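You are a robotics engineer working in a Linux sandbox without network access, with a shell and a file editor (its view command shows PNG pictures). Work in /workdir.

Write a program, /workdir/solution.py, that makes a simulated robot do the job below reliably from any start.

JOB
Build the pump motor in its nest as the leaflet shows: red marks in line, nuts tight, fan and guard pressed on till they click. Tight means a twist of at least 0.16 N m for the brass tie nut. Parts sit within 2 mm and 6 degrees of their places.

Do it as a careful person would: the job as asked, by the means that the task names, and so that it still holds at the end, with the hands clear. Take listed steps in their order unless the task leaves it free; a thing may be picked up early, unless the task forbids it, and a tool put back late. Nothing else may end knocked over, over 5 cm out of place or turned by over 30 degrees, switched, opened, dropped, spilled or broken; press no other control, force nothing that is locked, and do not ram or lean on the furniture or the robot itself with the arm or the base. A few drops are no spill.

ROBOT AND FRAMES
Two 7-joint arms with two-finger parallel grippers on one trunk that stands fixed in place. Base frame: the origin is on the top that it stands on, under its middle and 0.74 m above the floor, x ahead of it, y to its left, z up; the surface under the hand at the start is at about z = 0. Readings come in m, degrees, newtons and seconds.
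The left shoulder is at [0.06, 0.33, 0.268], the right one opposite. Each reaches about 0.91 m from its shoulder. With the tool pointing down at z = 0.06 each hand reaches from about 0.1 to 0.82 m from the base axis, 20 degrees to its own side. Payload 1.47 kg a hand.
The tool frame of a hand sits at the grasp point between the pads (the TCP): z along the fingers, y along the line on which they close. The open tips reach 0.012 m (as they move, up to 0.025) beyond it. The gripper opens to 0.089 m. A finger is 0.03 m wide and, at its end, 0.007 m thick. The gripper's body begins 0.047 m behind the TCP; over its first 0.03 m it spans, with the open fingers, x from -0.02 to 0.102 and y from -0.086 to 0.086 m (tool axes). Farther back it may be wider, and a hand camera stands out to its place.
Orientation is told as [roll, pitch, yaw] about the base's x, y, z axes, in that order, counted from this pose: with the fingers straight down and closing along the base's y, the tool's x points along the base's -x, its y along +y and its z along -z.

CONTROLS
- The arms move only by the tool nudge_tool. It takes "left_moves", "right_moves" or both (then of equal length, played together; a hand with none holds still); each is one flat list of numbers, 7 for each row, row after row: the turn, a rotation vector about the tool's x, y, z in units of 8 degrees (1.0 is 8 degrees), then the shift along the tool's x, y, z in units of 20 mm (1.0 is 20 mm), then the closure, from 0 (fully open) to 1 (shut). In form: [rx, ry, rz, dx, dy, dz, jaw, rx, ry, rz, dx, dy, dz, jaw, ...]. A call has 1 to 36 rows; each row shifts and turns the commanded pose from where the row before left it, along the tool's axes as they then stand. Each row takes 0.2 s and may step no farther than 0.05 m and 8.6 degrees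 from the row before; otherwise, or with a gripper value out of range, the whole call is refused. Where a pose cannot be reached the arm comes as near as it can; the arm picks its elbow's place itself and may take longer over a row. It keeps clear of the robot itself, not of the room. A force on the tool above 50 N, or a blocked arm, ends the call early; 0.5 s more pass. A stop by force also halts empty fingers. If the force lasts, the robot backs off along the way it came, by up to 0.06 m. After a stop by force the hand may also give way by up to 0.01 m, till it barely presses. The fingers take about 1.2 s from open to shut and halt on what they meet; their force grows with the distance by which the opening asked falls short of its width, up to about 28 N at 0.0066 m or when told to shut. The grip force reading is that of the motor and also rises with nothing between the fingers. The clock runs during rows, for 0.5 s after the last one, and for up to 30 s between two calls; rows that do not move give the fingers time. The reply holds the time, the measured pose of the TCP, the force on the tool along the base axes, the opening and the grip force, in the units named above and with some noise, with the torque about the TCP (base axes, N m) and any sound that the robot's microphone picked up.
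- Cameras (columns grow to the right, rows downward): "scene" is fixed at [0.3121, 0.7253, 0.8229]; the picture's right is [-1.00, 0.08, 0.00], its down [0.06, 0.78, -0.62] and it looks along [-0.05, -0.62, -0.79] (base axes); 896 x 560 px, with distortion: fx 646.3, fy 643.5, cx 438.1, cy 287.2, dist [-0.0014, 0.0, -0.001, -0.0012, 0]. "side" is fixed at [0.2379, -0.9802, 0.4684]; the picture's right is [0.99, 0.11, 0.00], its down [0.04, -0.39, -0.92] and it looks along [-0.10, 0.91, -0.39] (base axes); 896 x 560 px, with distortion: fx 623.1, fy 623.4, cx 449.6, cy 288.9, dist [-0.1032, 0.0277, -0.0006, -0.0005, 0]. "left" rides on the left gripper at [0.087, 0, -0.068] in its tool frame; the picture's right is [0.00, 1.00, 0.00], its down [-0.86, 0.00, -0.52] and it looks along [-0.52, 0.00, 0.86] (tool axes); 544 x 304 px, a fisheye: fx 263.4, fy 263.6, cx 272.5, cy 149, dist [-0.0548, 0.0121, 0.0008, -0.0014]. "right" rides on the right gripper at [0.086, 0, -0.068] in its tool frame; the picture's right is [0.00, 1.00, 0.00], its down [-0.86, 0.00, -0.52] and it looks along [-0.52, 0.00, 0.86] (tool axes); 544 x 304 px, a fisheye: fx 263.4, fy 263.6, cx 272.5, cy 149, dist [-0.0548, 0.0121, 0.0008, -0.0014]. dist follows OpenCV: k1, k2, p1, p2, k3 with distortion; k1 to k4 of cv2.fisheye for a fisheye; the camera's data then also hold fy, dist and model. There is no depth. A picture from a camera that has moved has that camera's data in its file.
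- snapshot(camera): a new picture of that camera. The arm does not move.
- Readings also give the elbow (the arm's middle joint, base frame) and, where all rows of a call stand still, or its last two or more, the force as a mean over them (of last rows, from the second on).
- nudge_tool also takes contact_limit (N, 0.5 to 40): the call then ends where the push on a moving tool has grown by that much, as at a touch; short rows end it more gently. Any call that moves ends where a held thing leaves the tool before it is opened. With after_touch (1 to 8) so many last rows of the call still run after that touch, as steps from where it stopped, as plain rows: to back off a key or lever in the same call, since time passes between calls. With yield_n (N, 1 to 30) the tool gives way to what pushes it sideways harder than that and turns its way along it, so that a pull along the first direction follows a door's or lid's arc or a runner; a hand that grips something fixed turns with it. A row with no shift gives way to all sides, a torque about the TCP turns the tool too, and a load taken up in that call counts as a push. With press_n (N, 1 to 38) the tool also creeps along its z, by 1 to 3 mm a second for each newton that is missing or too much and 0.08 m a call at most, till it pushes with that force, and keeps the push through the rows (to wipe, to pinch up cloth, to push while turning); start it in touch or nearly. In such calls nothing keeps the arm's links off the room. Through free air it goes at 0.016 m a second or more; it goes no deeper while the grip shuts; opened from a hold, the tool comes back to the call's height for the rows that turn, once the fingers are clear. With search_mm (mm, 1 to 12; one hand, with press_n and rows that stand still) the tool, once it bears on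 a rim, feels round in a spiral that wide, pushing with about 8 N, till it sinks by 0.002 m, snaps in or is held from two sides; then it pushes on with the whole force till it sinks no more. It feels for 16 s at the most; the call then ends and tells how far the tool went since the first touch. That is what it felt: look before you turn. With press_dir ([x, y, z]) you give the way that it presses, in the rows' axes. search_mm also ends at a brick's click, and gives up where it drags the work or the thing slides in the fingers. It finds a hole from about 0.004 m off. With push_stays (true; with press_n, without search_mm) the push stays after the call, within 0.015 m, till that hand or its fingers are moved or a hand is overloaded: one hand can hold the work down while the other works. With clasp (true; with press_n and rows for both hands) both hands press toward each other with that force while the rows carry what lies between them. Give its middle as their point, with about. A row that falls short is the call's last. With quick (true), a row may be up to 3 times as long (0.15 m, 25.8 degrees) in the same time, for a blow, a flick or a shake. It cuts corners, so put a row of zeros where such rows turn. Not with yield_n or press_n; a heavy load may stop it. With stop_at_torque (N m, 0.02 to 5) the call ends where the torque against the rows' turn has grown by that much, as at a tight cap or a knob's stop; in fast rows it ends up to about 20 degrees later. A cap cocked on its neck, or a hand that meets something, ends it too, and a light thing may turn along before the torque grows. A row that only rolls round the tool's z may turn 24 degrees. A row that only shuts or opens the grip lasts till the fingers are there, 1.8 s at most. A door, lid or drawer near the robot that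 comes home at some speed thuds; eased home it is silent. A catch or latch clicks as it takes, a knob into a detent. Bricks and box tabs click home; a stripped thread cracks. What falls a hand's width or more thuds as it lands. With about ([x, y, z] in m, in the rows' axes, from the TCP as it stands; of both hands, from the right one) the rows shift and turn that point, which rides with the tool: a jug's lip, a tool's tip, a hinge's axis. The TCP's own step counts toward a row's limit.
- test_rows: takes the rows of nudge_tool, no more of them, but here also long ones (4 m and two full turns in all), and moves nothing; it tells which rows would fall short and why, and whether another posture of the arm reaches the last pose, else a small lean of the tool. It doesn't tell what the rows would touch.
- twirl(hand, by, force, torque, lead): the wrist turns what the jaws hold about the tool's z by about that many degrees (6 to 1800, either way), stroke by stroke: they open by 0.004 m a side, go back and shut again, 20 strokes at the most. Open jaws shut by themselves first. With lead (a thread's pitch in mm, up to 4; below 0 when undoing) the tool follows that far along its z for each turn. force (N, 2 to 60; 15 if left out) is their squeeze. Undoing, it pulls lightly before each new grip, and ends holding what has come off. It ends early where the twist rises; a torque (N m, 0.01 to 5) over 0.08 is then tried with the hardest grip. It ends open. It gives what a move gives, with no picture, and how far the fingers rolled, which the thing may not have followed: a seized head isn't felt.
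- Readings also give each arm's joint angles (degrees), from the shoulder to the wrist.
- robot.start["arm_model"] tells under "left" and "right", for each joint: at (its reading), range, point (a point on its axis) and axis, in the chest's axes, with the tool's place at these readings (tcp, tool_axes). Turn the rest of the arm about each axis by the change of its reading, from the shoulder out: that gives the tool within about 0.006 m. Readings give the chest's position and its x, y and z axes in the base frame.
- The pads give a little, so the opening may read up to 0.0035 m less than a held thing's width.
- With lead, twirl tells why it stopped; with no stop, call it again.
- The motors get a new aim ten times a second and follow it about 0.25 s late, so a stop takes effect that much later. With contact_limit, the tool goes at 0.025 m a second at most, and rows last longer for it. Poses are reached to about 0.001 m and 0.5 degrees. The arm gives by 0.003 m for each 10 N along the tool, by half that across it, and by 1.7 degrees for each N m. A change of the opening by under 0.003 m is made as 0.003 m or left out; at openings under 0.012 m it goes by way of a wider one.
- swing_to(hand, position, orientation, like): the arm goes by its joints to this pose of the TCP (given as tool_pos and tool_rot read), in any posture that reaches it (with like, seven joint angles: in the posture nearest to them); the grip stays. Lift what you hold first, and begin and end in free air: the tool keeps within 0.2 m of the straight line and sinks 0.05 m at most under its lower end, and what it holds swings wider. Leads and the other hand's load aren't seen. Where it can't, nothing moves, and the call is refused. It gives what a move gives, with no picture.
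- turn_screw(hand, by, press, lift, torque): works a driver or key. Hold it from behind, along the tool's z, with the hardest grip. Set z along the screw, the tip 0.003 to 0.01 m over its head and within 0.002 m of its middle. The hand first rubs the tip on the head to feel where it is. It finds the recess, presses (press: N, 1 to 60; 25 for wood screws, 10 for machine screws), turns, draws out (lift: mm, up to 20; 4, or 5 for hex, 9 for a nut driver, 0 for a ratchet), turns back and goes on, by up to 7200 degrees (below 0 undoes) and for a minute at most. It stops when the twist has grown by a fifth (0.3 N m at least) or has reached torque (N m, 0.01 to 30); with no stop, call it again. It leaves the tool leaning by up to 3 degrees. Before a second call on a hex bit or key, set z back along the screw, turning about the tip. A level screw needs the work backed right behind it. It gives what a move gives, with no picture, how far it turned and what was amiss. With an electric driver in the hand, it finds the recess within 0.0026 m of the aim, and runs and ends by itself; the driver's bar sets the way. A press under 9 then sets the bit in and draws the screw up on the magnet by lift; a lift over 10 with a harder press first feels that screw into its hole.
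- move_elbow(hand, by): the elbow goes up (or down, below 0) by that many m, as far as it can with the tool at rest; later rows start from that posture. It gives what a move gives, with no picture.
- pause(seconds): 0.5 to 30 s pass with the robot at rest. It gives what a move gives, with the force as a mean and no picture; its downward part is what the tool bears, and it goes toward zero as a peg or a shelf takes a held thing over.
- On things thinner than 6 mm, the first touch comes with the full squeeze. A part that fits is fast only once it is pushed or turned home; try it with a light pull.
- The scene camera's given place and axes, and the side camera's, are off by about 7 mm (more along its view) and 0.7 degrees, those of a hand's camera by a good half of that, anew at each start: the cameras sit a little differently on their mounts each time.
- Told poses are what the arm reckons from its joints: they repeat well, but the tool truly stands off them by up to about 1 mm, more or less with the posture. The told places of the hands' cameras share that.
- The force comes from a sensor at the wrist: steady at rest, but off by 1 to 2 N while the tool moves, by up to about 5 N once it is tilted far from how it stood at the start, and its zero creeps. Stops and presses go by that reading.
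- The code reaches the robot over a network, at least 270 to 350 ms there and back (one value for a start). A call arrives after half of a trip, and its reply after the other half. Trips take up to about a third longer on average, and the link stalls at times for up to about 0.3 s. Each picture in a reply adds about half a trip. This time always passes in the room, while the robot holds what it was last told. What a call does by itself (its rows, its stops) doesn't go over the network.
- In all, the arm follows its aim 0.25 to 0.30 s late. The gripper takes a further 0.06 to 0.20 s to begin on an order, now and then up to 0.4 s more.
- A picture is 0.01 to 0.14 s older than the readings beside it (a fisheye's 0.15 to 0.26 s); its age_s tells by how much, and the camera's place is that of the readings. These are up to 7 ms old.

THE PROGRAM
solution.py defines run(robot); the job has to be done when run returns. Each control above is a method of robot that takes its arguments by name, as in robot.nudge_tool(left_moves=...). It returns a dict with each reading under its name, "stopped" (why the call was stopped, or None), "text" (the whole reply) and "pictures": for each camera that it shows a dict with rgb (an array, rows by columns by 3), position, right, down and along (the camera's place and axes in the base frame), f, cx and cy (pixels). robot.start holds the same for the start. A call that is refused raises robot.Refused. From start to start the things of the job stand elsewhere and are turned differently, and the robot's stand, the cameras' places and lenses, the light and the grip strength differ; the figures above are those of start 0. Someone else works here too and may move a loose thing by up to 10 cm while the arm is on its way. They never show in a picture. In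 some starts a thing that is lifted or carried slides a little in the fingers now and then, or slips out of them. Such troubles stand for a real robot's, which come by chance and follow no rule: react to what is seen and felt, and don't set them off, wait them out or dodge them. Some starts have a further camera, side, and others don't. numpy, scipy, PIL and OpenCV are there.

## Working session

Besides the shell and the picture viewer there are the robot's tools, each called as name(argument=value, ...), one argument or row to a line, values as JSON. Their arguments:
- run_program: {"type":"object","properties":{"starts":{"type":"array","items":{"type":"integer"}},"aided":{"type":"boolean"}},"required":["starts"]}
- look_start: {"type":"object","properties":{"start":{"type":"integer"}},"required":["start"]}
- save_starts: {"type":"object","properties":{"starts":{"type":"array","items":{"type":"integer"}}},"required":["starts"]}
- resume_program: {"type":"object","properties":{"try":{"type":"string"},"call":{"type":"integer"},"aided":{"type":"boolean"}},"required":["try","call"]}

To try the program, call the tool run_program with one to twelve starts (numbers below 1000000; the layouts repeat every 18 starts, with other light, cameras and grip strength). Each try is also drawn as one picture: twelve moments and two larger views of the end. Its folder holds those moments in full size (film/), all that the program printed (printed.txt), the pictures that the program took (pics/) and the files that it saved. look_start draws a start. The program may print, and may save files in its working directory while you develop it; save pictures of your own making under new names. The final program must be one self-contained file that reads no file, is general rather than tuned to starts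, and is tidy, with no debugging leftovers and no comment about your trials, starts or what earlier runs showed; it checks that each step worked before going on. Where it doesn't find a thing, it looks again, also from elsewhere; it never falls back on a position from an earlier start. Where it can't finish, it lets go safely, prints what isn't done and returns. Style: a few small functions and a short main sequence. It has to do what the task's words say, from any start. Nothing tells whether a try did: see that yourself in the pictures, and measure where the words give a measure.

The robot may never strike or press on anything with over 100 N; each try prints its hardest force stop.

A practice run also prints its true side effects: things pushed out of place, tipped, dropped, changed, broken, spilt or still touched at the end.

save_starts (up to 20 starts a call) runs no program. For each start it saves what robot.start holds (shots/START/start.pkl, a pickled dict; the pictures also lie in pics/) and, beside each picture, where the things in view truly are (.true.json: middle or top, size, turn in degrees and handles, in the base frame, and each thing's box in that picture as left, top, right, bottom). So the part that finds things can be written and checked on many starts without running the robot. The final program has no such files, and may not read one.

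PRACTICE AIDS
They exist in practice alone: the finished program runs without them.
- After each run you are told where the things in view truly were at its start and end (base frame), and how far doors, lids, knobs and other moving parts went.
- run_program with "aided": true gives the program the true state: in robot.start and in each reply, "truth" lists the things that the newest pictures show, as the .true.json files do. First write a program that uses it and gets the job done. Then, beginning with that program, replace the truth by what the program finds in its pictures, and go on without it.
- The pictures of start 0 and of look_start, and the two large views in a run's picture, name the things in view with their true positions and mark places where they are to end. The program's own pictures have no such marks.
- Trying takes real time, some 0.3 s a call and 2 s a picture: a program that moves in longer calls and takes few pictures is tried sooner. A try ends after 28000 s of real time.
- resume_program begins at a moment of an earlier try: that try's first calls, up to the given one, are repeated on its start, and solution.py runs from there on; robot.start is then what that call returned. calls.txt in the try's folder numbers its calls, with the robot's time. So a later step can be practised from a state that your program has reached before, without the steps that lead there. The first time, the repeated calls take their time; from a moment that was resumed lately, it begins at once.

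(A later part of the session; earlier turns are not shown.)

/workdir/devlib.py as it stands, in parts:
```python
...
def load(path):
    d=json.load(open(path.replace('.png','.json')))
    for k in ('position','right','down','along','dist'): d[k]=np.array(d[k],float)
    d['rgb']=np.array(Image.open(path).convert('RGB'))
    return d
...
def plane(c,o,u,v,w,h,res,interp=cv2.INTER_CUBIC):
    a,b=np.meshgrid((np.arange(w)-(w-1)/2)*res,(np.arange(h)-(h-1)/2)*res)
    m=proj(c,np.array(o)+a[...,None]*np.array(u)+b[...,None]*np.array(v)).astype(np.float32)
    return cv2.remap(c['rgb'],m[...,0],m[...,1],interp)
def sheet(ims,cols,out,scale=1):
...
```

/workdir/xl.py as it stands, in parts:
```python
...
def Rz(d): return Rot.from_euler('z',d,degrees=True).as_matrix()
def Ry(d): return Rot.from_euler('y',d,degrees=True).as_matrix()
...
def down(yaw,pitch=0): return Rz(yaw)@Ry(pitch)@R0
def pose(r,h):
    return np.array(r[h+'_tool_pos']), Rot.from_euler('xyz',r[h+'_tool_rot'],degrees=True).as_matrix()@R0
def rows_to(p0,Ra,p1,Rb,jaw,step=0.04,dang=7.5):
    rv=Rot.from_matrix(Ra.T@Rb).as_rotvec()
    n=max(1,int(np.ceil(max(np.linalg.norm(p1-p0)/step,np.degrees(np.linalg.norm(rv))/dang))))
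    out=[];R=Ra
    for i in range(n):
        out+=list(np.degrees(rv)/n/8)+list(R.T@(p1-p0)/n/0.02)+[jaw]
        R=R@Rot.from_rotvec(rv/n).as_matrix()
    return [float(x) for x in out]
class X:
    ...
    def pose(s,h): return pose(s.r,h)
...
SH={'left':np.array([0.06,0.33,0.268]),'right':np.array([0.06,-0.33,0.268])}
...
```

View /workdir/v/a.png

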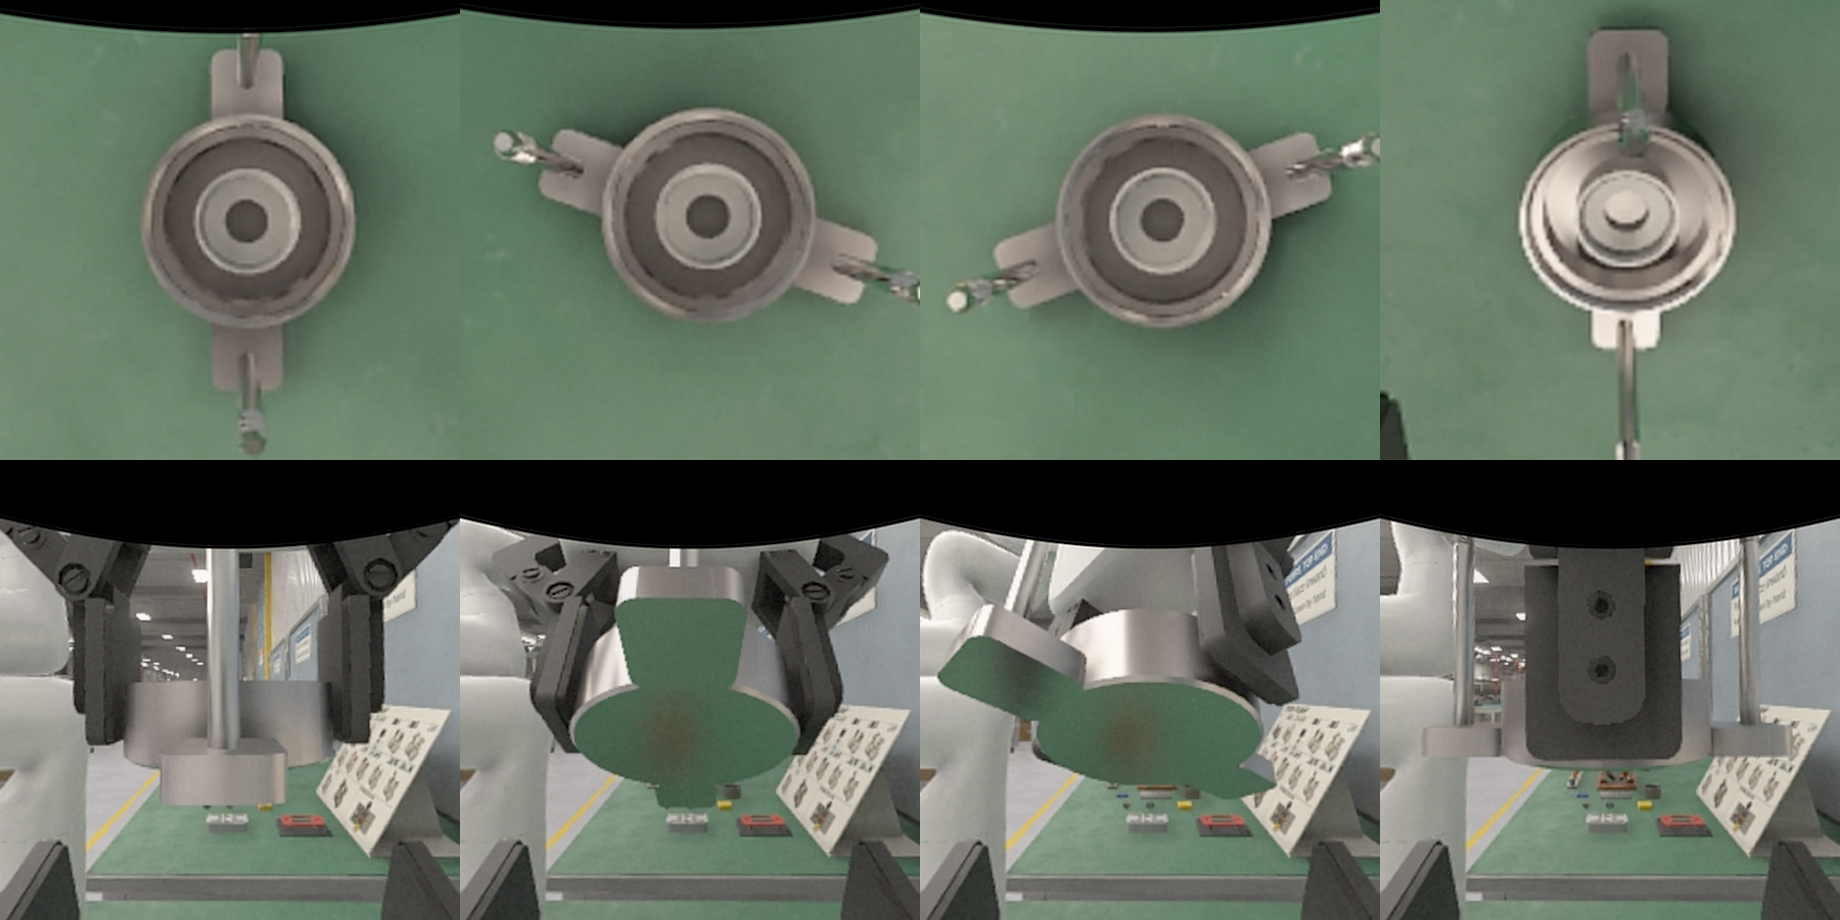

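View /workdir/v/b.png

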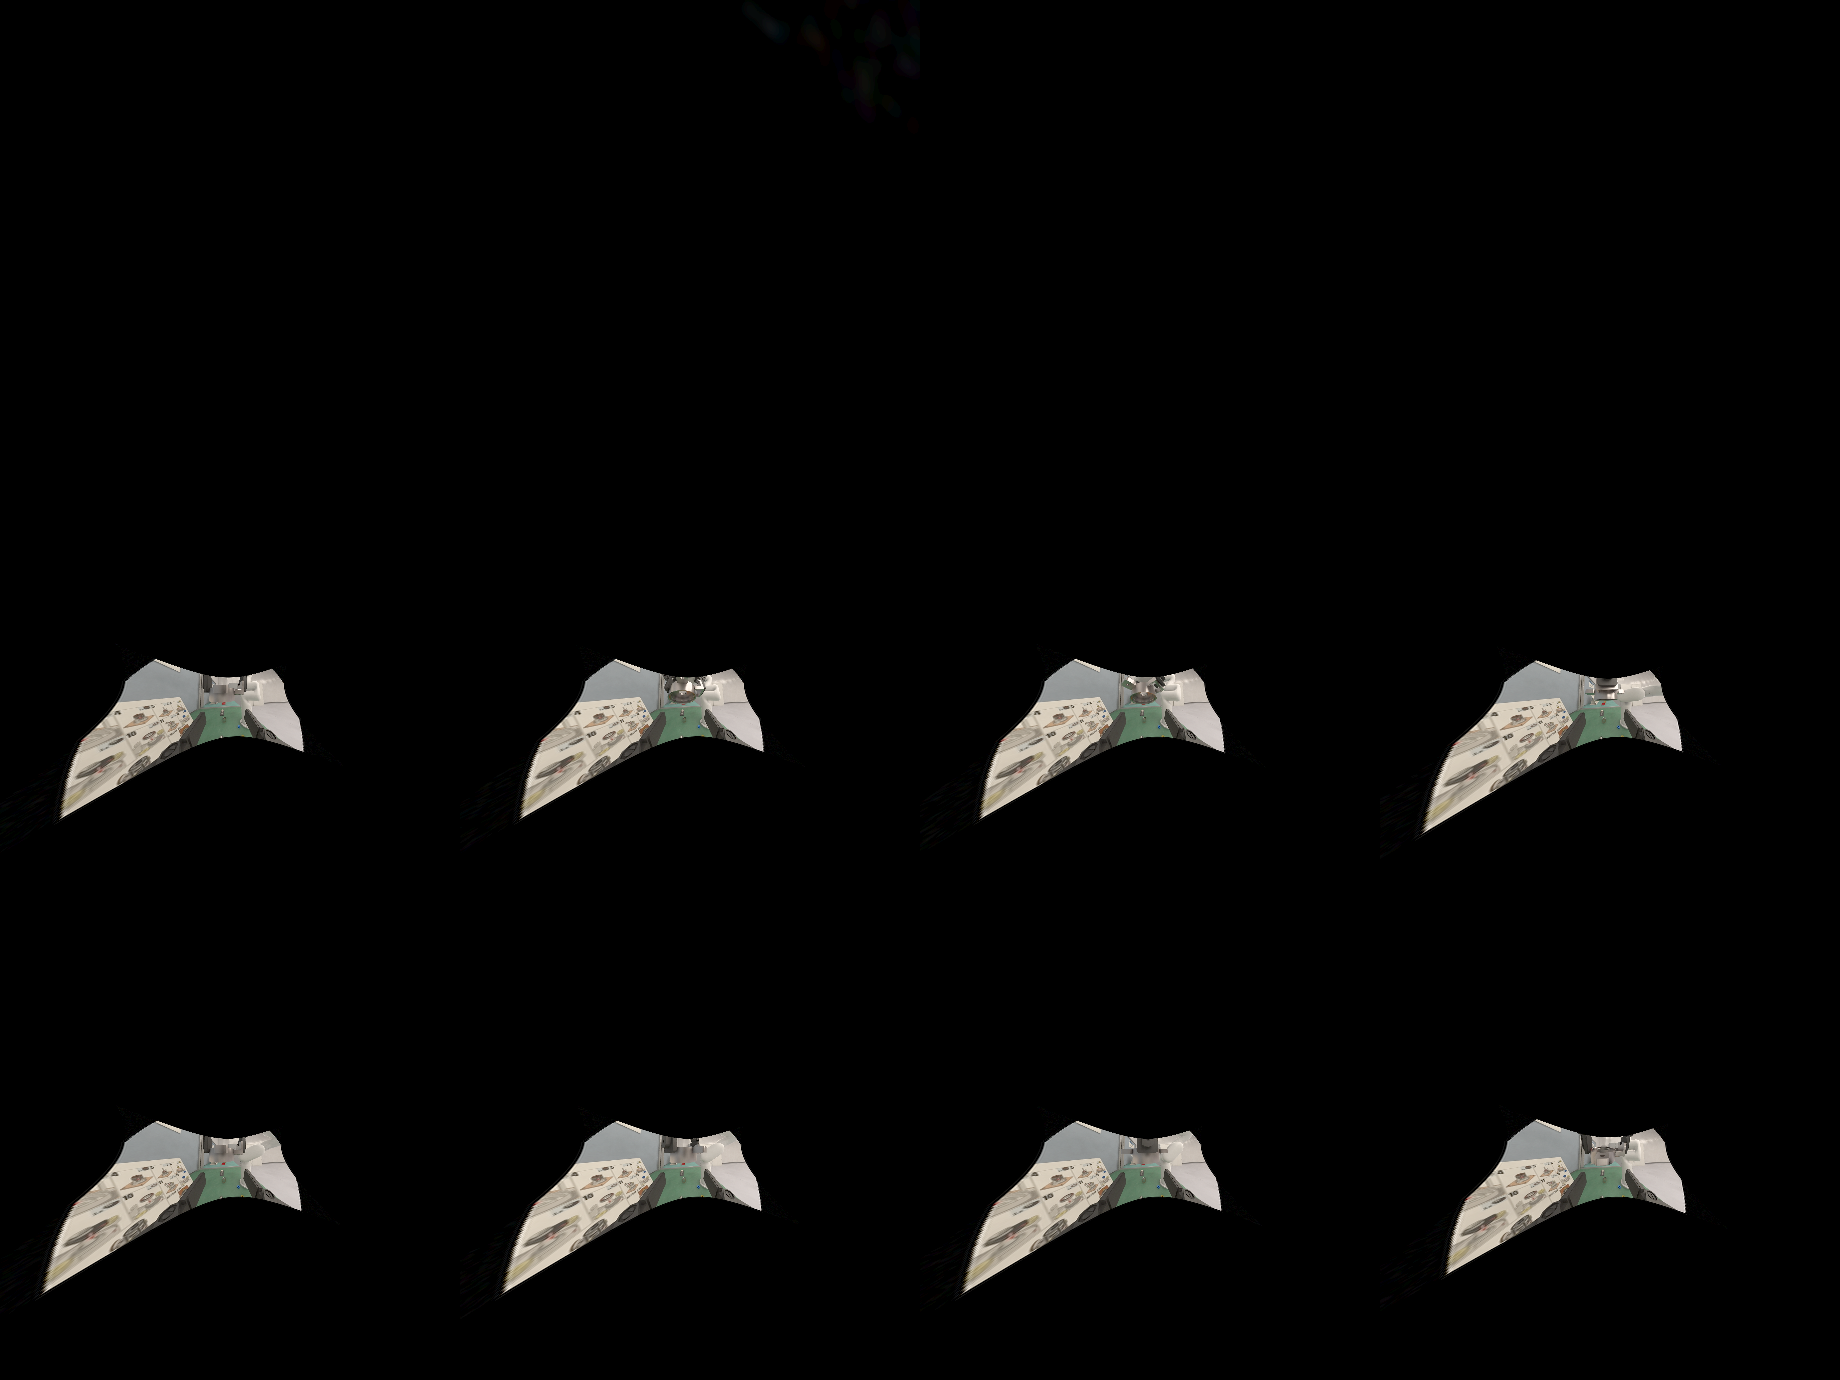

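```bash
cd /workdir; python -c "
import pickle,numpy as np
for k in (0,5):
    s=pickle.load(open(f'shots/{k}/start.pkl','rb'))
    print(s.keys())
    print(s['arm_model'] if k==0 else s['arm_model']['left']['tcp'])
    print(s['chest position'],s['chest axes'])
for k in range(18):
    s=pickle.load(open(f'shots/{k}/start.pkl','rb'))
    print(k,s['chest position'],s['left_tool_pos'],s['left_tool_rot'],s['right_tool_pos'],s['right_tool_rot'],list(s['pictures']))
"; cat runs/007_start7/calls.txt | head -30
```

```text
dict_keys(['stopped', 'text', 'clock', 'left_tool_pos', 'left_tool_rot', 'left_wrist_force', 'left_moment', 'left_finger_gap', 'left_gripper_force', 'left_joint angles', 'left_elbow', 'right_tool_pos', 'right_tool_rot', 'right_wrist_force', 'right_moment', 'right_finger_gap', 'right_gripper_force', 'right_joint angles', 'right_elbow', 'chest position', 'chest axes', 'pictures', 'arm_model'])
{'left': {'at': [52.61, -29.86, -17.65, 122.27, -8.81, 86.43, -142.25], 'range': [[-175.0, 175.0], [-116.0, 118.0], [-175.0, 175.0], [-3.0, 181.0], [-175.0, 175.0], [-95.0, 178.0], [-175.0, 175.0]], 'point': [[0.06, 0.33, 0.0], [0.06, 0.33, 0.0], [-0.0286, 0.4459, 0.2541], [0.0104, 0.4211, 0.279], [0.2917, 0.2183, 0.3343], [0.2917, 0.2183, 0.3343], [0.3519, 0.1719, 0.2374]], 'axis': [[0.0, 0.0, -1.0], [0.7945, 0.6073, 0.0], [0.3024, -0.3956, -0.8672], [0.5975, 0.7875, -0.1509], [-0.7894, 0.6108, 0.0619], [0.612, 0.7908, 0.0019], [-0.0016, -0.0012, 1.0]], 'slides': [False, False, False, False, False, False, False], 'tcp': [0.3522, 0.1721, 0.0876], 'tool_axes': [[-1.0, -0.0003, -0.0016], [-0.0003, 1.0, 0.0012], [0.0016, 0.0012, -1.0]]}, 'right': {'at': [52.32, -9.37, -22.93, 116.4, -3.77, 72.26, -149.21], 'range': [[-175.0, 175.0], [-116.0, 118.0], [-175.0, 175.0], [-3.0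, 181.0], [-175.0, 175.0], [-95.0, 178.0], [-175.0, 175.0]], 'point': [[0.06, -0.33, 0.0], [0.06, -0.33, 0.0], [0.0308, -0.3677, 0.2891], [0.0762, -0.3425, 0.297], [0.3792, -0.1677, 0.2664], [0.3792, -0.1677, 0.2664], [0.4445, -0.1287, 0.1694]], 'axis': [[0.0, 0.0, 1.0], [-0.7914, 0.6112, 0.0], [-0.0995, -0.1288, 0.9867], [-0.4939, 0.8672, 0.0634], [0.818, 0.4881, -0.3044], [-0.5122, 0.8589, 0.0008], [-0.0001, 0.0009, -1.0]], 'slides': [False, False, False, False, False, False, False], 'tcp': [0.4445, -0.1285, 0.0197], 'tool_axes': [[-1.0, -0.0004, 0.0001], [-0.0004, 1.0, 0.0009], [-0.0001, 0.0009, -1.0]]}}
[-0.0001, 0.0, 0.2679] [[1.0, -0.0004, 0.0], [0.0004, 1.0, 0.0], [0.0, 0.0, 1.0]]
dict_keys(['stopped', 'text', 'clock', 'left_tool_pos', 'left_tool_rot', 'left_wrist_force', 'left_moment', 'left_finger_gap', 'left_gripper_force', 'left_joint angles', 'left_elbow', 'right_tool_pos', 'right_tool_rot', 'right_wrist_force', 'right_moment', 'right_finger_gap', 'right_gripper_force', 'right_joint angles', 'right_elbow', 'chest position', 'chest axes', 'pictures', 'arm_model'])
[0.3794, 0.4407, 0.0934]
[-0.0, 0.0002, 0.2679] [[1.0, 0.0, 0.0], [0.0, 1.0, 0.0], [0.0, 0.0, 1.0]]
0 [-0.0001, 0.0, 0.2679] [0.3522, 0.172, 0.3555] [0.1, -0.1, 0.0] [0.4445, -0.1288, 0.2875] [0.1, 0.0, 0.0] ['scene', 'right', 'left', 'side']
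1 [-0.0, -0.0001, 0.2679] [0.3893, -0.042, 0.3382] [0.0, 0.0, 0.0] [0.3783, -0.5165, 0.3396] [0.1, 0.0, 0.0] ['scene', 'right', 'left', 'side']
2 [-0.0001, -0.0001, 0.2682] [0.3905, 0.4617, 0.2833] [0.0, 0.0, -0.1] [0.386, 0.0658, 0.3139] [0.0, 0.0, 0.0] ['scene', 'right', 'left', 'side']
3 [0.0001, 0.0001, 0.2679] [0.3495, 0.4032, 0.3298] [0.0, 0.0, 0.0] [0.4558, 0.0808, 0.2737] [0.0, 0.0, 0.0] ['scene', 'right', 'left', 'side']
4 [-0.0001, 0.0, 0.2678] [0.3652, 0.4909, 0.34] [0.1, 0.0, -0.2] [0.4562, 0.0776, 0.2647] [0.0, 0.0, 0.0] ['scene', 'right', 'left', 'side']
5 [-0.0, 0.0002, 0.2679] [0.3794, 0.4408, 0.3614] [0.0, 0.0, 0.1] [0.3906, 0.0303, 0.2745] [0.0, 0.0, 0.0] ['scene', 'right', 'left', 'side']
6 [-0.0002, 0.0, 0.2681] [0.4536, -0.0888, 0.2772] [0.1, 0.1, -0.1] [0.409, -0.4595, 0.3582] [0.0, 0.0, 0.0] ['scene', 'right', 'left', 'side']
7 [-0.0001, 0.0001, 0.2679] [0.462, 0.0283, 0.2668] [0.0, 0.0, 0.0] [0.4667, -0.3864, 0.312] [-0.1, 0.1, -0.1] ['scene', 'right', 'left', 'side']
8 [-0.0001, -0.0001, 0.2681] [0.3901, -0.0328, 0.323] [0.0, 0.0, 0.0] [0.3748, -0.4621, 0.3047] [0.0, -0.1, -0.1] ['scene', 'right', 'left', 'side']
9 [-0.0002, -0.0, 0.268] [0.3709, 0.2764, 0.3114] [-0.2, 0.0, 0.0] [0.3831, -0.0802, 0.3551] [0.0, 0.1, 0.0] ['scene', 'right', 'left', 'side']
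10 [-0.0, 0.0, 0.268] [0.4586, -0.0652, 0.2538] [0.0, 0.0, 0.1] [0.413, -0.4901, 0.2811] [0.0, 0.0, 0.0] ['scene', 'right', 'left', 'side']
11 [0.0001, 0.0001, 0.2679] [0.0688, 0.7305, 0.302] [0.0, -0.1, 0.1] [0.4535, 0.0907, 0.2855] [0.0, 0.0, 0.0] ['scene', 'right', 'left', 'side']
12 [-0.0002, 0.0, 0.2681] [0.461, -0.037, 0.233] [0.0, 0.0, -0.1] [0.0683, -0.7303, 0.2824] [0.0, 0.0, 0.0] ['scene', 'right', 'left', 'side']
13 [0.0001, -0.0001, 0.2681] [0.3803, 0.4472, 0.3594] [0.0, 0.0, 0.0] [0.5238, 0.0059, 0.2546] [0.0, 0.0, 0.0] ['scene', 'right', 'left', 'side']
14 [0.0001, 0.0, 0.2678] [0.4126, 0.4901, 0.3316] [0.0, 0.0, -0.1] [0.4622, 0.0066, 0.3625] [0.0, 0.0, -0.1] ['scene', 'right', 'left', 'side']
15 [-0.0001, 0.0001, 0.2679] [0.3889, -0.0437, 0.2812] [0.0, 0.0, 0.0] [0.069, -0.7305, 0.3419] [0.0, 0.0, 0.0] ['scene', 'right', 'left', 'side']
16 [0.0, -0.0, 0.268] [0.3893, -0.0445, 0.29] [0.0, 0.0, 0.1] [0.4427, -0.4812, 0.2972] [0.0, 0.0, 0.0] ['scene', 'right', 'left', 'side']
17 [-0.0001, 0.0, 0.2679] [0.4595, -0.0469, 0.2331] [0.0, 0.1, -0.1] [0.3327, -0.452, 0.3628] [0.0, 0.0, 0.0] ['scene', 'right', 'left', 'side']
1 3.7 s swing_to
2 7.8 s swing_to
3 10.5 s swing_to
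4 12.5 s nudge_tool
5 12.8 s snapshot
6 15.9 s nudge_tool
7 16.2 s snapshot
8 21.1 s nudge_tool
9 21.4 s snapshot
10 25.1 s nudge_tool
11 25.4 s snapshot
12 28.9 s nudge_tool
13 31.4 s nudge_tool
14 34.3 s nudge_tool
15 34.6 s snapshot
16 37.4 s swing_to
17 41.6 s swing_to
18 47.3 s nudge_tool
19 48.4 s nudge_tool
20 48.7 s snapshot
21 50.3 s nudge_tool
22 50.6 s snapshot
23 53.4 s nudge_tool
24 53.7 s snapshot
25 55.5 s nudge_tool
26 55.8 s snapshot
27 58.3 s nudge_tool
28 58.6 s snapshot
29 61.1 s nudge_tool
30 61.4 s snapshot
```

```bash
cd /workdir; cat > lay.py <<'E'
from devlib import *
import json
def things(k):
    T={}
    for f in glob.glob(f'shots/{k}/pics/*.true.json'):
        for t in json.load(open(f))['things']: T[(t['name'],tuple(t['centre']))]=t
    return list(T.values())
if __name__=='__main__':
  ims=[]
  for k in range(18):
    c=load(f'shots/{k}/pics/000_scene.png')
    res=0.004;W,H=400,280
    im=plane(c,[0.3,0,0],[0,-1,0],[-1,0,0],W,H,res,cv2.INTER_AREA).copy()
    def px(p): return (int(-p[1]/res+W/2),int(-(p[0]-0.3)/res+H/2))
    for t in things(k):
        box=cv2.boxPoints(((t['centre'][0],t['centre'][1]),(t['size'][0],t['size'][1]),t['yaw']))
        cv2.polylines(im,[np.array([px(b) for b in box])],True,(255,255,0),1)
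    for s in(-1,1):
        cv2.circle(im,px([0.06,0.33*s]),int(0.21/res),(255,0,0),1); cv2.circle(im,px([0.06,0.33*s]),int(0.72/res),(255,0,255),1)
    cv2.circle(im,px([0,0]),int(0.045/res),(0,255,255),1)
    cv2.putText(im,str(k),(5,20),0,0.7,(255,255,255),2)
    ims.append(im)
  sheet(ims,5,'v/a.png')
E
python lay.py
```

```text
(no output)
```

View /workdir/v/a.png

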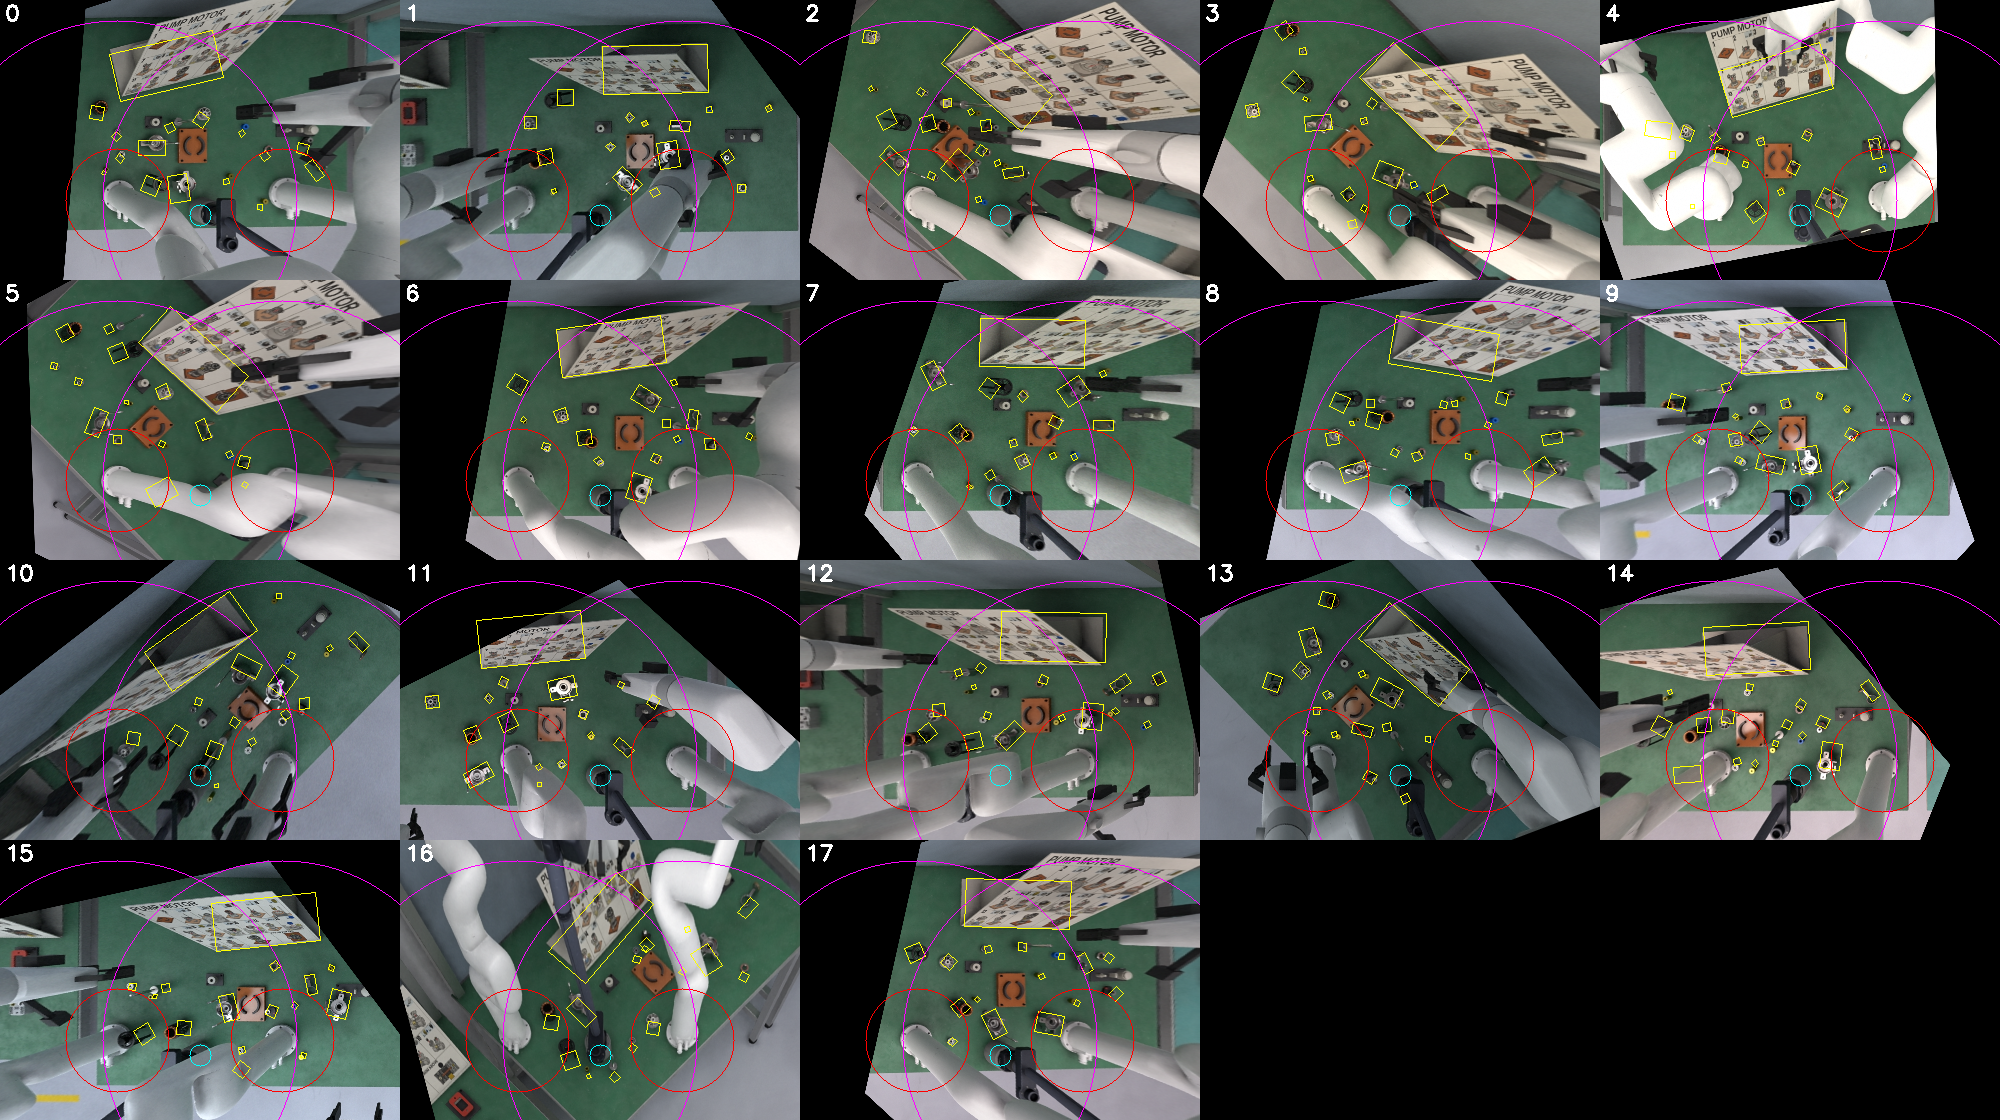

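```bash
cd /workdir; cat > /tmp/q.py <<'E'
import sys; sys.path.insert(0,'/workdir')
from lay import *
for k in range(18):
    out=[]
    T=things(k)
    for t in T:
        c=np.array(t['centre'][:2]); d=sorted([np.hypot(*(c-[0.06,0.33*s])) for s in(1,-1)])
        if (d[0]<0.23 and d[1]>0.6) or d[0]>0.6 or np.hypot(*c)<0.13: out.append(f"{t['name'].split()[-1]}{t['centre'][:2]} {d[0]:.2f}/{d[1]:.2f}")
    print(k,len(T),'; '.join(out))
E
python /tmp/q.py; cat runs/003_start0/solution.py | head -40; head -c 2500 runs/003_start0/printed.txt
```

```text
0 16 bearing[0.226, 0.32] 0.17/0.67; spacer[0.168, 0.384] 0.12/0.72; eccentric[0.264, -0.411] 0.22/0.77; bearing[0.235, -0.261] 0.19/0.62; rod[0.178, -0.459] 0.17/0.80
1 16 crankcase[0.24, -0.274] 0.19/0.63
2 16 shield[0.219, 0.424] 0.18/0.77; bearing[0.156, 0.274] 0.11/0.61; collar[0.062, 0.086] 0.24/0.42; fan[0.712, 0.522] 0.68/1.07
3 16 stator[0.737, 0.464] 0.69/1.04; nut[0.146, 0.359] 0.09/0.69
4 16 stator[0.235, 0.314] 0.18/0.67; spacer[0.033, 0.429] 0.10/0.76; rod[0.265, -0.302] 0.21/0.66; collar[0.182, -0.329] 0.12/0.67; nut[0.092, 0.077] 0.26/0.41
5 16 stator[0.649, 0.541] 0.63/1.05; rotor[0.663, 0.365] 0.60/0.92; bearing[0.221, 0.331] 0.16/0.68
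6 16 eccentric[0.204, -0.44] 0.18/0.78; collar[0.223, -0.309] 0.16/0.66; leaflet[0.595, -0.046] 0.61/0.65
7 16 bearing[0.254, 0.346] 0.19/0.70; rotor[0.079, 0.039] 0.29/0.37; spacer[0.032, 0.123] 0.21/0.45; collar[0.152, -0.297] 0.10/0.63
8 16 collar[0.28, -0.351] 0.22/0.72; nut[0.154, -0.272] 0.11/0.61; fan[0.227, 0.27] 0.18/0.62
9 16 bearing[0.223, 0.411] 0.18/0.76; fan[0.223, 0.259] 0.18/0.61; leaflet[0.594, 0.028] 0.61/0.64
10 16 stator[0.1, -0.057] 0.28/0.39; spacer[-0.043, -0.066] 0.28/0.41; bearing[0.242, -0.344] 0.18/0.70; nut[0.717, -0.317] 0.66/0.92; fan[0.146, 0.265] 0.11/0.60
11 16 shield[0.0, 0.485] 0.17/0.82; stator[0.162, 0.511] 0.21/0.85; guard[0.214, 0.369] 0.16/0.72
12 16 stator[0.171, 0.289] 0.12/0.63; crankcase[0.235, -0.37] 0.18/0.72; nut[0.227, -0.247] 0.19/0.60; fan[0.261, 0.245] 0.22/0.61
13 16 bearing[0.256, 0.333] 0.20/0.69; stator[0.701, 0.292] 0.64/0.89; spacer[0.17, 0.379] 0.12/0.72; eccentric[-0.009, 0.121] 0.22/0.46; bearing[-0.095, -0.022] 0.34/0.38; nut[0.162, 0.262] 0.12/0.60
14 16 shield[0.002, 0.45] 0.13/0.78; stator[0.2, 0.384] 0.15/0.73; fan[0.234, 0.289] 0.18/0.64
15 16 bearing[0.273, 0.27] 0.22/0.64; stator[0.108, 0.065] 0.27/0.40; eccentric[0.175, -0.287] 0.12/0.63; collar[0.197, -0.38] 0.15/0.72; nut[-0.001, -0.414] 0.10/0.75
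16 16 rotor[-0.089, -0.059] 0.31/0.42; spacer[-0.085, 0.045] 0.32/0.40; guard[-0.023, 0.117] 0.23/0.45
17 16 shield[0.124, 0.022] 0.31/0.36; eccentric[0.244, -0.464] 0.23/0.82; nut[0.207, -0.309] 0.15/0.66; leaflet[0.604, -0.073] 0.60/0.68
import numpy as np, time, os, pickle
from scipy.spatial.transform import Rotation as Rot
from PIL import Image
R0=np.diag([-1.,1,-1])
def pose(r,h):
    return np.array(r[h+'_tool_pos']), Rot.from_euler('xyz',r[h+'_tool_rot'],degrees=True).as_matrix()@R0
def rows_to(p0,Ra,p1,Rb,jaw,step=0.04,dang=7.5):
    rv=Rot.from_matrix(Ra.T@Rb).as_rotvec()
    n=max(1,int(np.ceil(max(np.linalg.norm(p1-p0)/step,np.degrees(np.linalg.norm(rv))/dang))))
    out=[];R=Ra
    for i in range(n):
        out+=list(np.degrees(rv)/n/8)+list(R.T@(p1-p0)/n/0.02)+[jaw]
        R=R@Rot.from_rotvec(rv/n).as_matrix()
    return [float(x) for x in out]
def run(robot):
    print(os.getcwd(), os.listdir('.'), os.path.exists('/workdir/shots'), [a for a in dir(robot) if not a.startswith('_')])
    r=robot.start
    yaw=np.radians(13)
    u=np.array([np.sin(yaw),-np.cos(yaw),0])   # reading direction
    f=np.array([np.cos(yaw),np.sin(yaw),0])
    tilt=np.radians(54)
    up=f*np.cos(tilt)+np.array([0,0,np.sin(tilt)])
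    nrm=-f*np.sin(tilt)+np.array([0,0,np.cos(tilt)])
    c=np.array([0.595,0.134,0.133])
    Rc=np.array([[0,1,0],[-0.856,0,-0.517],[-0.517,0,0.856]]).T
    h='left'
    Rw=np.stack([-u,up,-nrm],1)
    R=Rw@Rc.T
    for a,b,d in [(0,0,0.22),(0,0.08,0.14),(-0.12,0.08,0.14),(-0.12,0,0.14),(0,0,0.14)]:
        cam=c+a*u+b*up+d*nrm
        p=cam-R@np.array([0.087,0,-0.068])
        p0,Ra=pose(r,h)
        t=time.time()
        r=robot.nudge_tool(left_moves=rows_to(p0,Ra,p,R,0.))
        print(time.time()-t, list(r['pictures']), r['text'], p)
        t=time.time()
        s=robot.snapshot(camera='left')
        print(time.time()-t, list(s['pictures']), s['text'], list(s.keys()))
/workdir/runs/003_start0 ['.link', 'solution.py', 'printed.txt', 'pics'] True ['Refused', 'start']
2.317206621170044 [] clock: 2.0
left_tool_pos: [0.5254, 0.1183, 0.2327]
left_tool_rot: [0.0, -22.8, 13.1]
left_wrist_force: [-0.3, 0.1, -0.5]
left_moment: [0.0, -0.09, -0.03]
left_finger_gap: 0.0888
left_gripper_force: 0.0
left_joint angles: [47.0, -3.1, -17.5, 125.4, -24.0, 42.8, -121.9]
left_elbow: [0.095, 0.3159, 0.563]
right_tool_pos: [0.4445, -0.1288, 0.2875]
right_tool_rot: [0.1, 0.0, 0.0]
right_wrist_force: [0.0, 0.0, 0.0]
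right_moment: [0.0, -0.01, 0.0]
right_finger_gap: 0.0888
right_gripper_force: 0.0
right_joint angles: [52.3, -9.4, -22.9, 116.4, -3.8, 72.2, -149.2]
right_elbow: [0.0759, -0.343, 0.565]
left joints allow a turn about the tool's z of: [50.0, -290.0]
chest position: [-0.0001, 0.0, 0.2679]
chest axes: [[1.0, 0.0, 0.0], [0.0, 1.0, 0.0], [0.0, 0.0, 1.0]] [0.5254355  0.11793977 0.23346827]
2.161583185195923 ['left'] taken ['stopped', 'text', 'taken', 'truth', 'pictures']
1.870568037033081 [] clock: 4.1
left_tool_pos: [0.6346, 0.1432, 0.2528]
left_tool_rot: [0.0, -22.7, 13.2]
left_wrist_force: [-1.8, 0.9, 0.5]
left_moment: [0.01, -0.1, 0.04]
left_finger_gap: 0.0888
left_gripper_force: 0.5
left_joint angles: [39.8, 12.6, -19.8, 104.8, -11.8, 44.9, -138.6]
left_elbow: [0.158, 0.2721, 0.543]
right_tool_pos: [0.4445, -0.1288, 0.2876]
right_tool_rot: [0.1, 0.0, 0.0]
right_wrist_force: [0.1, -0.1, 0.0]
right_moment: [0.01, 0.01, 0.0]
right_finger_gap: 0.0888
right_gripper_force: 0.0
right_joint angles: [52.3, -9.4, -22.9, 116.4, -3.8, 72.2, -149.2]
right_elbow: [0.0759, -0.343, 0.565]
left joints allow a turn about the tool's z of: [40.0, -350.0]
chest position: [-0.0001, 0.0, 0.2679]
chest axes: [[1.0, 0.0, 0.0], [0.0, 1.0, 0.0], [0.0, 0.0, 1.0]] [0.63431568 0.14307674 0.25116681]
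1.8625695705413818 ['left'] taken ['stopped', 'text', 'taken', 'truth', 'pictures']
2.6660752296447754 [] clock: 6.1
left_tool_pos: [0.6072, 0.2589, 0.2505]
left_tool_rot: [-0.1, -23.1, 12.5]
left_wrist_force: [0.0, -0.1, -0.1]
left_moment: [0.03, -0.03, 0.0]
left_finger_gap: 0.0888
left_gripper_force: 0.1
left_joint angles: [32.8, 1.0, -23.2, 119.7, -13.0, 38.5, -149.1]
left_elbow: [0.116, 0.318, 0.56]
right_tool_pos: [0.4445, -0.1285, 0.2873]
right_tool_rot: [0.1, 0.0, 0.0]
right_wrist_force: [-0.1, 0.1, 0.0]
right_moment: [-0.01, -0.01, 0.0]
right_finger_gap: 0.0888
right_gripper_force: 0.0
right_joint angles: [52.3, -9.4, -22.9, 116.4, -3.8, 72.2, -149.2]
right_elb
```

```bash
cd /workdir; cat > solution.py <<'E'
import sys; sys.path.insert(0,'/workdir')
from xl import *
def run(robot):
    x=X(robot); h='left'; n=int(os.getcwd().split('start')[-1])
    x.to('right',[0.15,-0.6,0.35],110)
    b={0:25,1:110}[n]
    u=Rz(b)@[1,0,0]
    x.to(h,SH[h]*[1,1,0]+0.3*u+[0,0,0.2],b+180)
    p0,Ra=x.pose(h); log=open('map.txt','w')
    for r in (0.09,0.11,0.13,0.15,0.18):
        for pitch in (0,10,20,30,45):
            for yr in (180,135,90,45,10):
                R=Rz(b)@Ry(pitch)@down(yr); p=SH[h]*[1,1,0]+r*u+[0,0,0.03]
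                t=robot.test_rows(left_moves=rows_to(p0,Ra,p,R,0.5,step=0.1,dang=30))
                print(r,pitch,yr,t['text'].replace('\n',' | '),file=log,flush=True)
    print(t.keys())
E
```

```text
(no output)
```

run_program(
  starts=[0,1],
  aided=true,
)

```text
start 0: the program ran to its end; ended at 55 s after 127 calls; force stops 0; side effects: none; picture: runs/009_start0/film.png
truly, at the start (base frame, m): end shield middle [0.269, 0.192, 0.039], turned -180.0 degrees; black-sealed bearing middle [0.226, 0.32, 0.004], turned -42.0 degrees; black-sealed bearing middle [0.314, 0.334, 0.004], turned 141.0 degrees; small stator middle [0.408, 0.412, 0.023], turned -8.0 degrees; small rotor middle [0.349, 0.119, 0.053], turned 116.0 degrees; brass spacer middle [0.168, 0.384, 0.008], turned -127.0 degrees; flanged crankcase middle [0.106, 0.085, 0.023], turned -82.0 degrees; weighted eccentric middle [0.264, -0.411, 0.008], turned 167.0 degrees; red-sealed bearing middle [0.235, -0.261, 0.004], turned 129.0 degrees; piston rod middle [0.178, -0.459, 0.01], turned -143.0 degrees; blue collar middle [0.327, -0.168, 0.005], turned -54.0 degrees; brass tie nut middle [0.031, -0.24, 0.007], turned -6.0 degrees; brass tie nut middle [0.134, -0.105, 0.007], turned -85.0 degrees; white fan middle [0.38, -0.003, 0.007], turned -35.0 degrees; four-legged guard middle [0.116, 0.196, 0.033], turned 159.0 degrees; pump motor leaflet middle [0.595, 0.134, 0.133], turned -77.0 degrees
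truly, at the end (base frame, m): end shield middle [0.269, 0.192, 0.039], turned -180.0 degrees; black-sealed bearing middle [0.226, 0.32, 0.004], turned -42.0 degrees; black-sealed bearing middle [0.314, 0.334, 0.004], turned 141.0 degrees; small stator middle [0.408, 0.412, 0.023], turned -8.0 degrees; small rotor middle [0.349, 0.119, 0.053], turned 116.0 degrees; brass spacer middle [0.168, 0.384, 0.008], turned -127.0 degrees; flanged crankcase middle [0.106, 0.085, 0.023], turned -82.0 degrees; weighted eccentric middle [0.264, -0.411, 0.008], turned 167.0 degrees; red-sealed bearing middle [0.235, -0.261, 0.004], turned 129.0 degrees; piston rod middle [0.178, -0.459, 0.01], turned -143.0 degrees; blue collar middle [0.327, -0.168, 0.005], turned -54.0 degrees; brass tie nut middle [0.031, -0.24, 0.007], turned -6.0 degrees; brass tie nut middle [0.134, -0.105, 0.007], turned -85.0 degrees; white fan middle [0.38, -0.003, 0.007], turned -35.0 degrees; four-legged guard middle [0.116, 0.196, 0.033], turned 159.0 degrees; pump motor leaflet middle [0.595, 0.134, 0.133], turned -77.0 degrees
dict_keys(['stopped', 'text', 'every row is in reach', 'truth', 'pictures'])

start 1: the program ran to its end; ended at 48 s after 127 calls; force stops 0; side effects: none; picture: runs/009_start1/film.png
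truly, at the start (base frame, m): end shield middle [0.136, -0.109, 0.039], turned 138.0 degrees; black-sealed bearing middle [0.39, -0.119, 0.004], turned -132.0 degrees; black-sealed bearing middle [0.273, -0.042, 0.004], turned -135.0 degrees; small stator middle [0.232, 0.218, 0.023], turned -81.0 degrees; small rotor middle [0.09, -0.22, 0.053], turned -150.0 degrees; brass spacer middle [0.096, 0.184, 0.008], turned 104.0 degrees; flanged crankcase middle [0.24, -0.274, 0.023], turned -82.0 degrees; weighted eccentric middle [0.232, -0.509, 0.008], turned -56.0 degrees; red-sealed bearing middle [0.105, -0.566, 0.004], turned 89.0 degrees; piston rod middle [0.355, -0.32, 0.01], turned -93.0 degrees; blue collar middle [0.421, -0.437, 0.005], turned -86.0 degrees; brass tie nut middle [0.426, -0.675, 0.007], turned -150.0 degrees; brass tie nut middle [0.366, -0.181, 0.007], turned -158.0 degrees; white fan middle [0.369, 0.277, 0.007], turned 91.0 degrees; four-legged guard middle [0.469, 0.138, 0.033], turned 179.0 degrees; pump motor leaflet middle [0.582, -0.221, 0.133], turned -89.0 degrees
truly, at the end (base frame, m): end shield middle [0.136, -0.109, 0.039], turned 138.0 degrees; black-sealed bearing middle [0.39, -0.119, 0.004], turned -132.0 degrees; black-sealed bearing middle [0.273, -0.042, 0.004], turned -135.0 degrees; small stator middle [0.232, 0.218, 0.023], turned -81.0 degrees; small rotor middle [0.09, -0.22, 0.053], turned -150.0 degrees; brass spacer middle [0.096, 0.184, 0.008], turned 104.0 degrees; flanged crankcase middle [0.24, -0.274, 0.023], turned -82.0 degrees; weighted eccentric middle [0.232, -0.509, 0.008], turned -56.0 degrees; red-sealed bearing middle [0.105, -0.566, 0.004], turned 89.0 degrees; piston rod middle [0.355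, -0.32, 0.01], turned -93.0 degrees; blue collar middle [0.421, -0.437, 0.005], turned -86.0 degrees; brass tie nut middle [0.426, -0.675, 0.007], turned -150.0 degrees; brass tie nut middle [0.366, -0.181, 0.007], turned -158.0 degrees; white fan middle [0.369, 0.277, 0.007], turned 91.0 degrees; four-legged guard middle [0.469, 0.138, 0.033], turned 179.0 degrees; silver outlet head middle [0.255, 0.74, 0.011], turned -90.0 degrees
dict_keys(['stopped', 'text', 'every row is in reach', 'truth', 'pictures'])
```

```bash
cd /workdir; sed -n '1p;3p;14p;40p' runs/009_start0/map.txt | cut -c1-700; python - <<'E'
import re
for k in (0,1):
    L=open(f'runs/009_start{k}/map.txt').read().split('\n')[:-1]
    for i in range(0,len(L),5):
        o=[]
        for l in L[i:i+5]:
            c='OK' if 'every row is in reach' in l and 'False' not in l else ''
            if not c:
                c='other' if re.search('another posture of the arm reach|another posture reaches',l) and 'no other' not in l else '-'
                m=re.search(r'lean[^|]*',l)
                if m: c+='L'
            o.append(c)
        print(k,L[i].split()[:2],o)
E
```

```text
0.09 0 180 left hand would fall short: row 3 (row 3: joint 2, 4 at its end (1 is at the shoulder); short by 0.081 m and 0.0 degrees; no clear posture reaches the last pose from here; it does with the tool turned by [-13.0, 27.0, 0.0] degrees about the base axes)
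0.09 0 90 left hand would fall short: row 3, 4 (row 3: joint 2, 4 at its end (1 is at the shoulder); short by 0.013 m and 4.0 degrees; no clear posture reaches the last pose from here)
0.09 20 45 left hand would fall short: row 4, 5 (row 4: the arm would meet the robot's body; short by 0.008 m and 4.0 degrees; no clear posture reaches the last pose from here)
0.11 20 10 left hand would fall short: row 6 (row 6: the arm would meet the robot's body; short by 0.028 m and 18.0 degrees; no clear posture reaches the last pose from here; it does with the tool turned by [-28.0, 6.0, 8.0] degrees about the base axes)
0 ['0.09', '0'] ['-', '-', '-', '-', '-']
0 ['0.09', '10'] ['-', '-', '-', '-', '-']
0 ['0.09', '20'] ['-', '-', '-', '-', '-']
0 ['0.09', '30'] ['OK', '-', '-', '-', '-']
0 ['0.09', '45'] ['OK', '-', '-', '-', '-']
0 ['0.11', '0'] ['-', '-', '-', '-', '-']
0 ['0.11', '10'] ['-', '-', '-', '-', '-']
0 ['0.11', '20'] ['OK', '-', '-', '-', '-']
0 ['0.11', '30'] ['OK', '-', '-', '-', '-']
0 ['0.11', '45'] ['OK', '-', '-', '-', 'OK']
0 ['0.13', '0'] ['other', '-', '-', '-', '-']
0 ['0.13', '10'] ['other', 'OK', '-', 'OK', '-']
0 ['0.13', '20'] ['OK', 'OK', '-', 'OK', '-']
0 ['0.13', '30'] ['OK', 'OK', '-', 'OK', 'OK']
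0 ['0.13', '45'] ['OK', 'OK', 'OK', 'OK', 'OK']
0 ['0.15', '0'] ['other', 'other', '-', 'other', '-']
0 ['0.15', '10'] ['OK', 'OK', 'OK', 'OK', '-']
0 ['0.15', '20'] ['OK', 'OK', 'OK', 'OK', 'OK']
0 ['0.15', '30'] ['OK', 'OK', 'OK', 'OK', 'OK']
0 ['0.15', '45'] ['OK', 'OK', 'OK', 'OK', 'OK']
0 ['0.18', '0'] ['OK', 'OK', 'OK', 'OK', '-']
0 ['0.18', '10'] ['OK', 'OK', 'OK', 'OK', 'OK']
0 ['0.18', '20'] ['OK', 'OK', 'OK', 'OK', 'OK']
0 ['0.18', '30'] ['OK', 'OK', 'OK', 'OK', 'OK']
0 ['0.18', '45'] ['OK', 'OK', 'OK', 'OK', 'OK']
1 ['0.09', '0'] ['-', '-', '-', '-', '-']
1 ['0.09', '10'] ['-', '-', '-', '-', '-']
1 ['0.09', '20'] ['OK', '-', '-', '-', '-']
1 ['0.09', '30'] ['OK', '-', '-', '-', '-']
1 ['0.09', '45'] ['OK', '-', '-', '-', '-']
1 ['0.11', '0'] ['-', '-', '-', '-', '-']
1 ['0.11', '10'] ['other', 'other', '-', '-', '-']
1 ['0.11', '20'] ['OK', 'OK', '-', '-', '-']
1 ['0.11', '30'] ['OK', 'OK', '-', '-', '-']
1 ['0.11', '45'] ['OK', 'OK', '-', '-', 'OK']
1 ['0.13', '0'] ['other', 'other', '-', '-', '-']
1 ['0.13', '10'] ['OK', 'OK', '-', 'OK', '-']
1 ['0.13', '20'] ['OK', 'OK', 'OK', 'OK', '-']
1 ['0.13', '30'] ['OK', 'OK', 'OK', 'OK', 'OK']
1 ['0.13', '45'] ['OK', 'OK', 'OK', 'OK', 'OK']
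1 ['0.15', '0'] ['other', 'other', '-', 'other', '-']
1 ['0.15', '10'] ['OK', 'OK', 'OK', 'OK', '-']
1 ['0.15', '20'] ['OK', 'OK', 'OK', 'OK', 'OK']
1 ['0.15', '30'] ['OK', 'OK', 'OK', 'OK', 'OK']
1 ['0.15', '45'] ['OK', 'OK', 'OK', 'OK', 'OK']
1 ['0.18', '0'] ['OK', 'OK', 'OK', 'OK', 'OK']
1 ['0.18', '10'] ['OK', 'OK', 'OK', 'OK', 'OK']
1 ['0.18', '20'] ['OK', 'OK', 'OK', 'OK', 'OK']
1 ['0.18', '30'] ['OK', 'OK', 'OK', 'OK', 'OK']
1 ['0.18', '45'] ['OK', 'OK', 'OK', 'OK', 'OK']
```

```bash
cd /workdir; python - <<'E'
from devlib import *
ims=[]
for k,c in [(2,'scene'),(2,'side'),(10,'side'),(16,'scene'),(13,'scene'),(3,'side')]:
    ims.append(load(f'shots/{k}/pics/000_{c}.png')['rgb'])
sheet(ims,2,'v/a.png',0.85)
E
```

```text
(no output)
```

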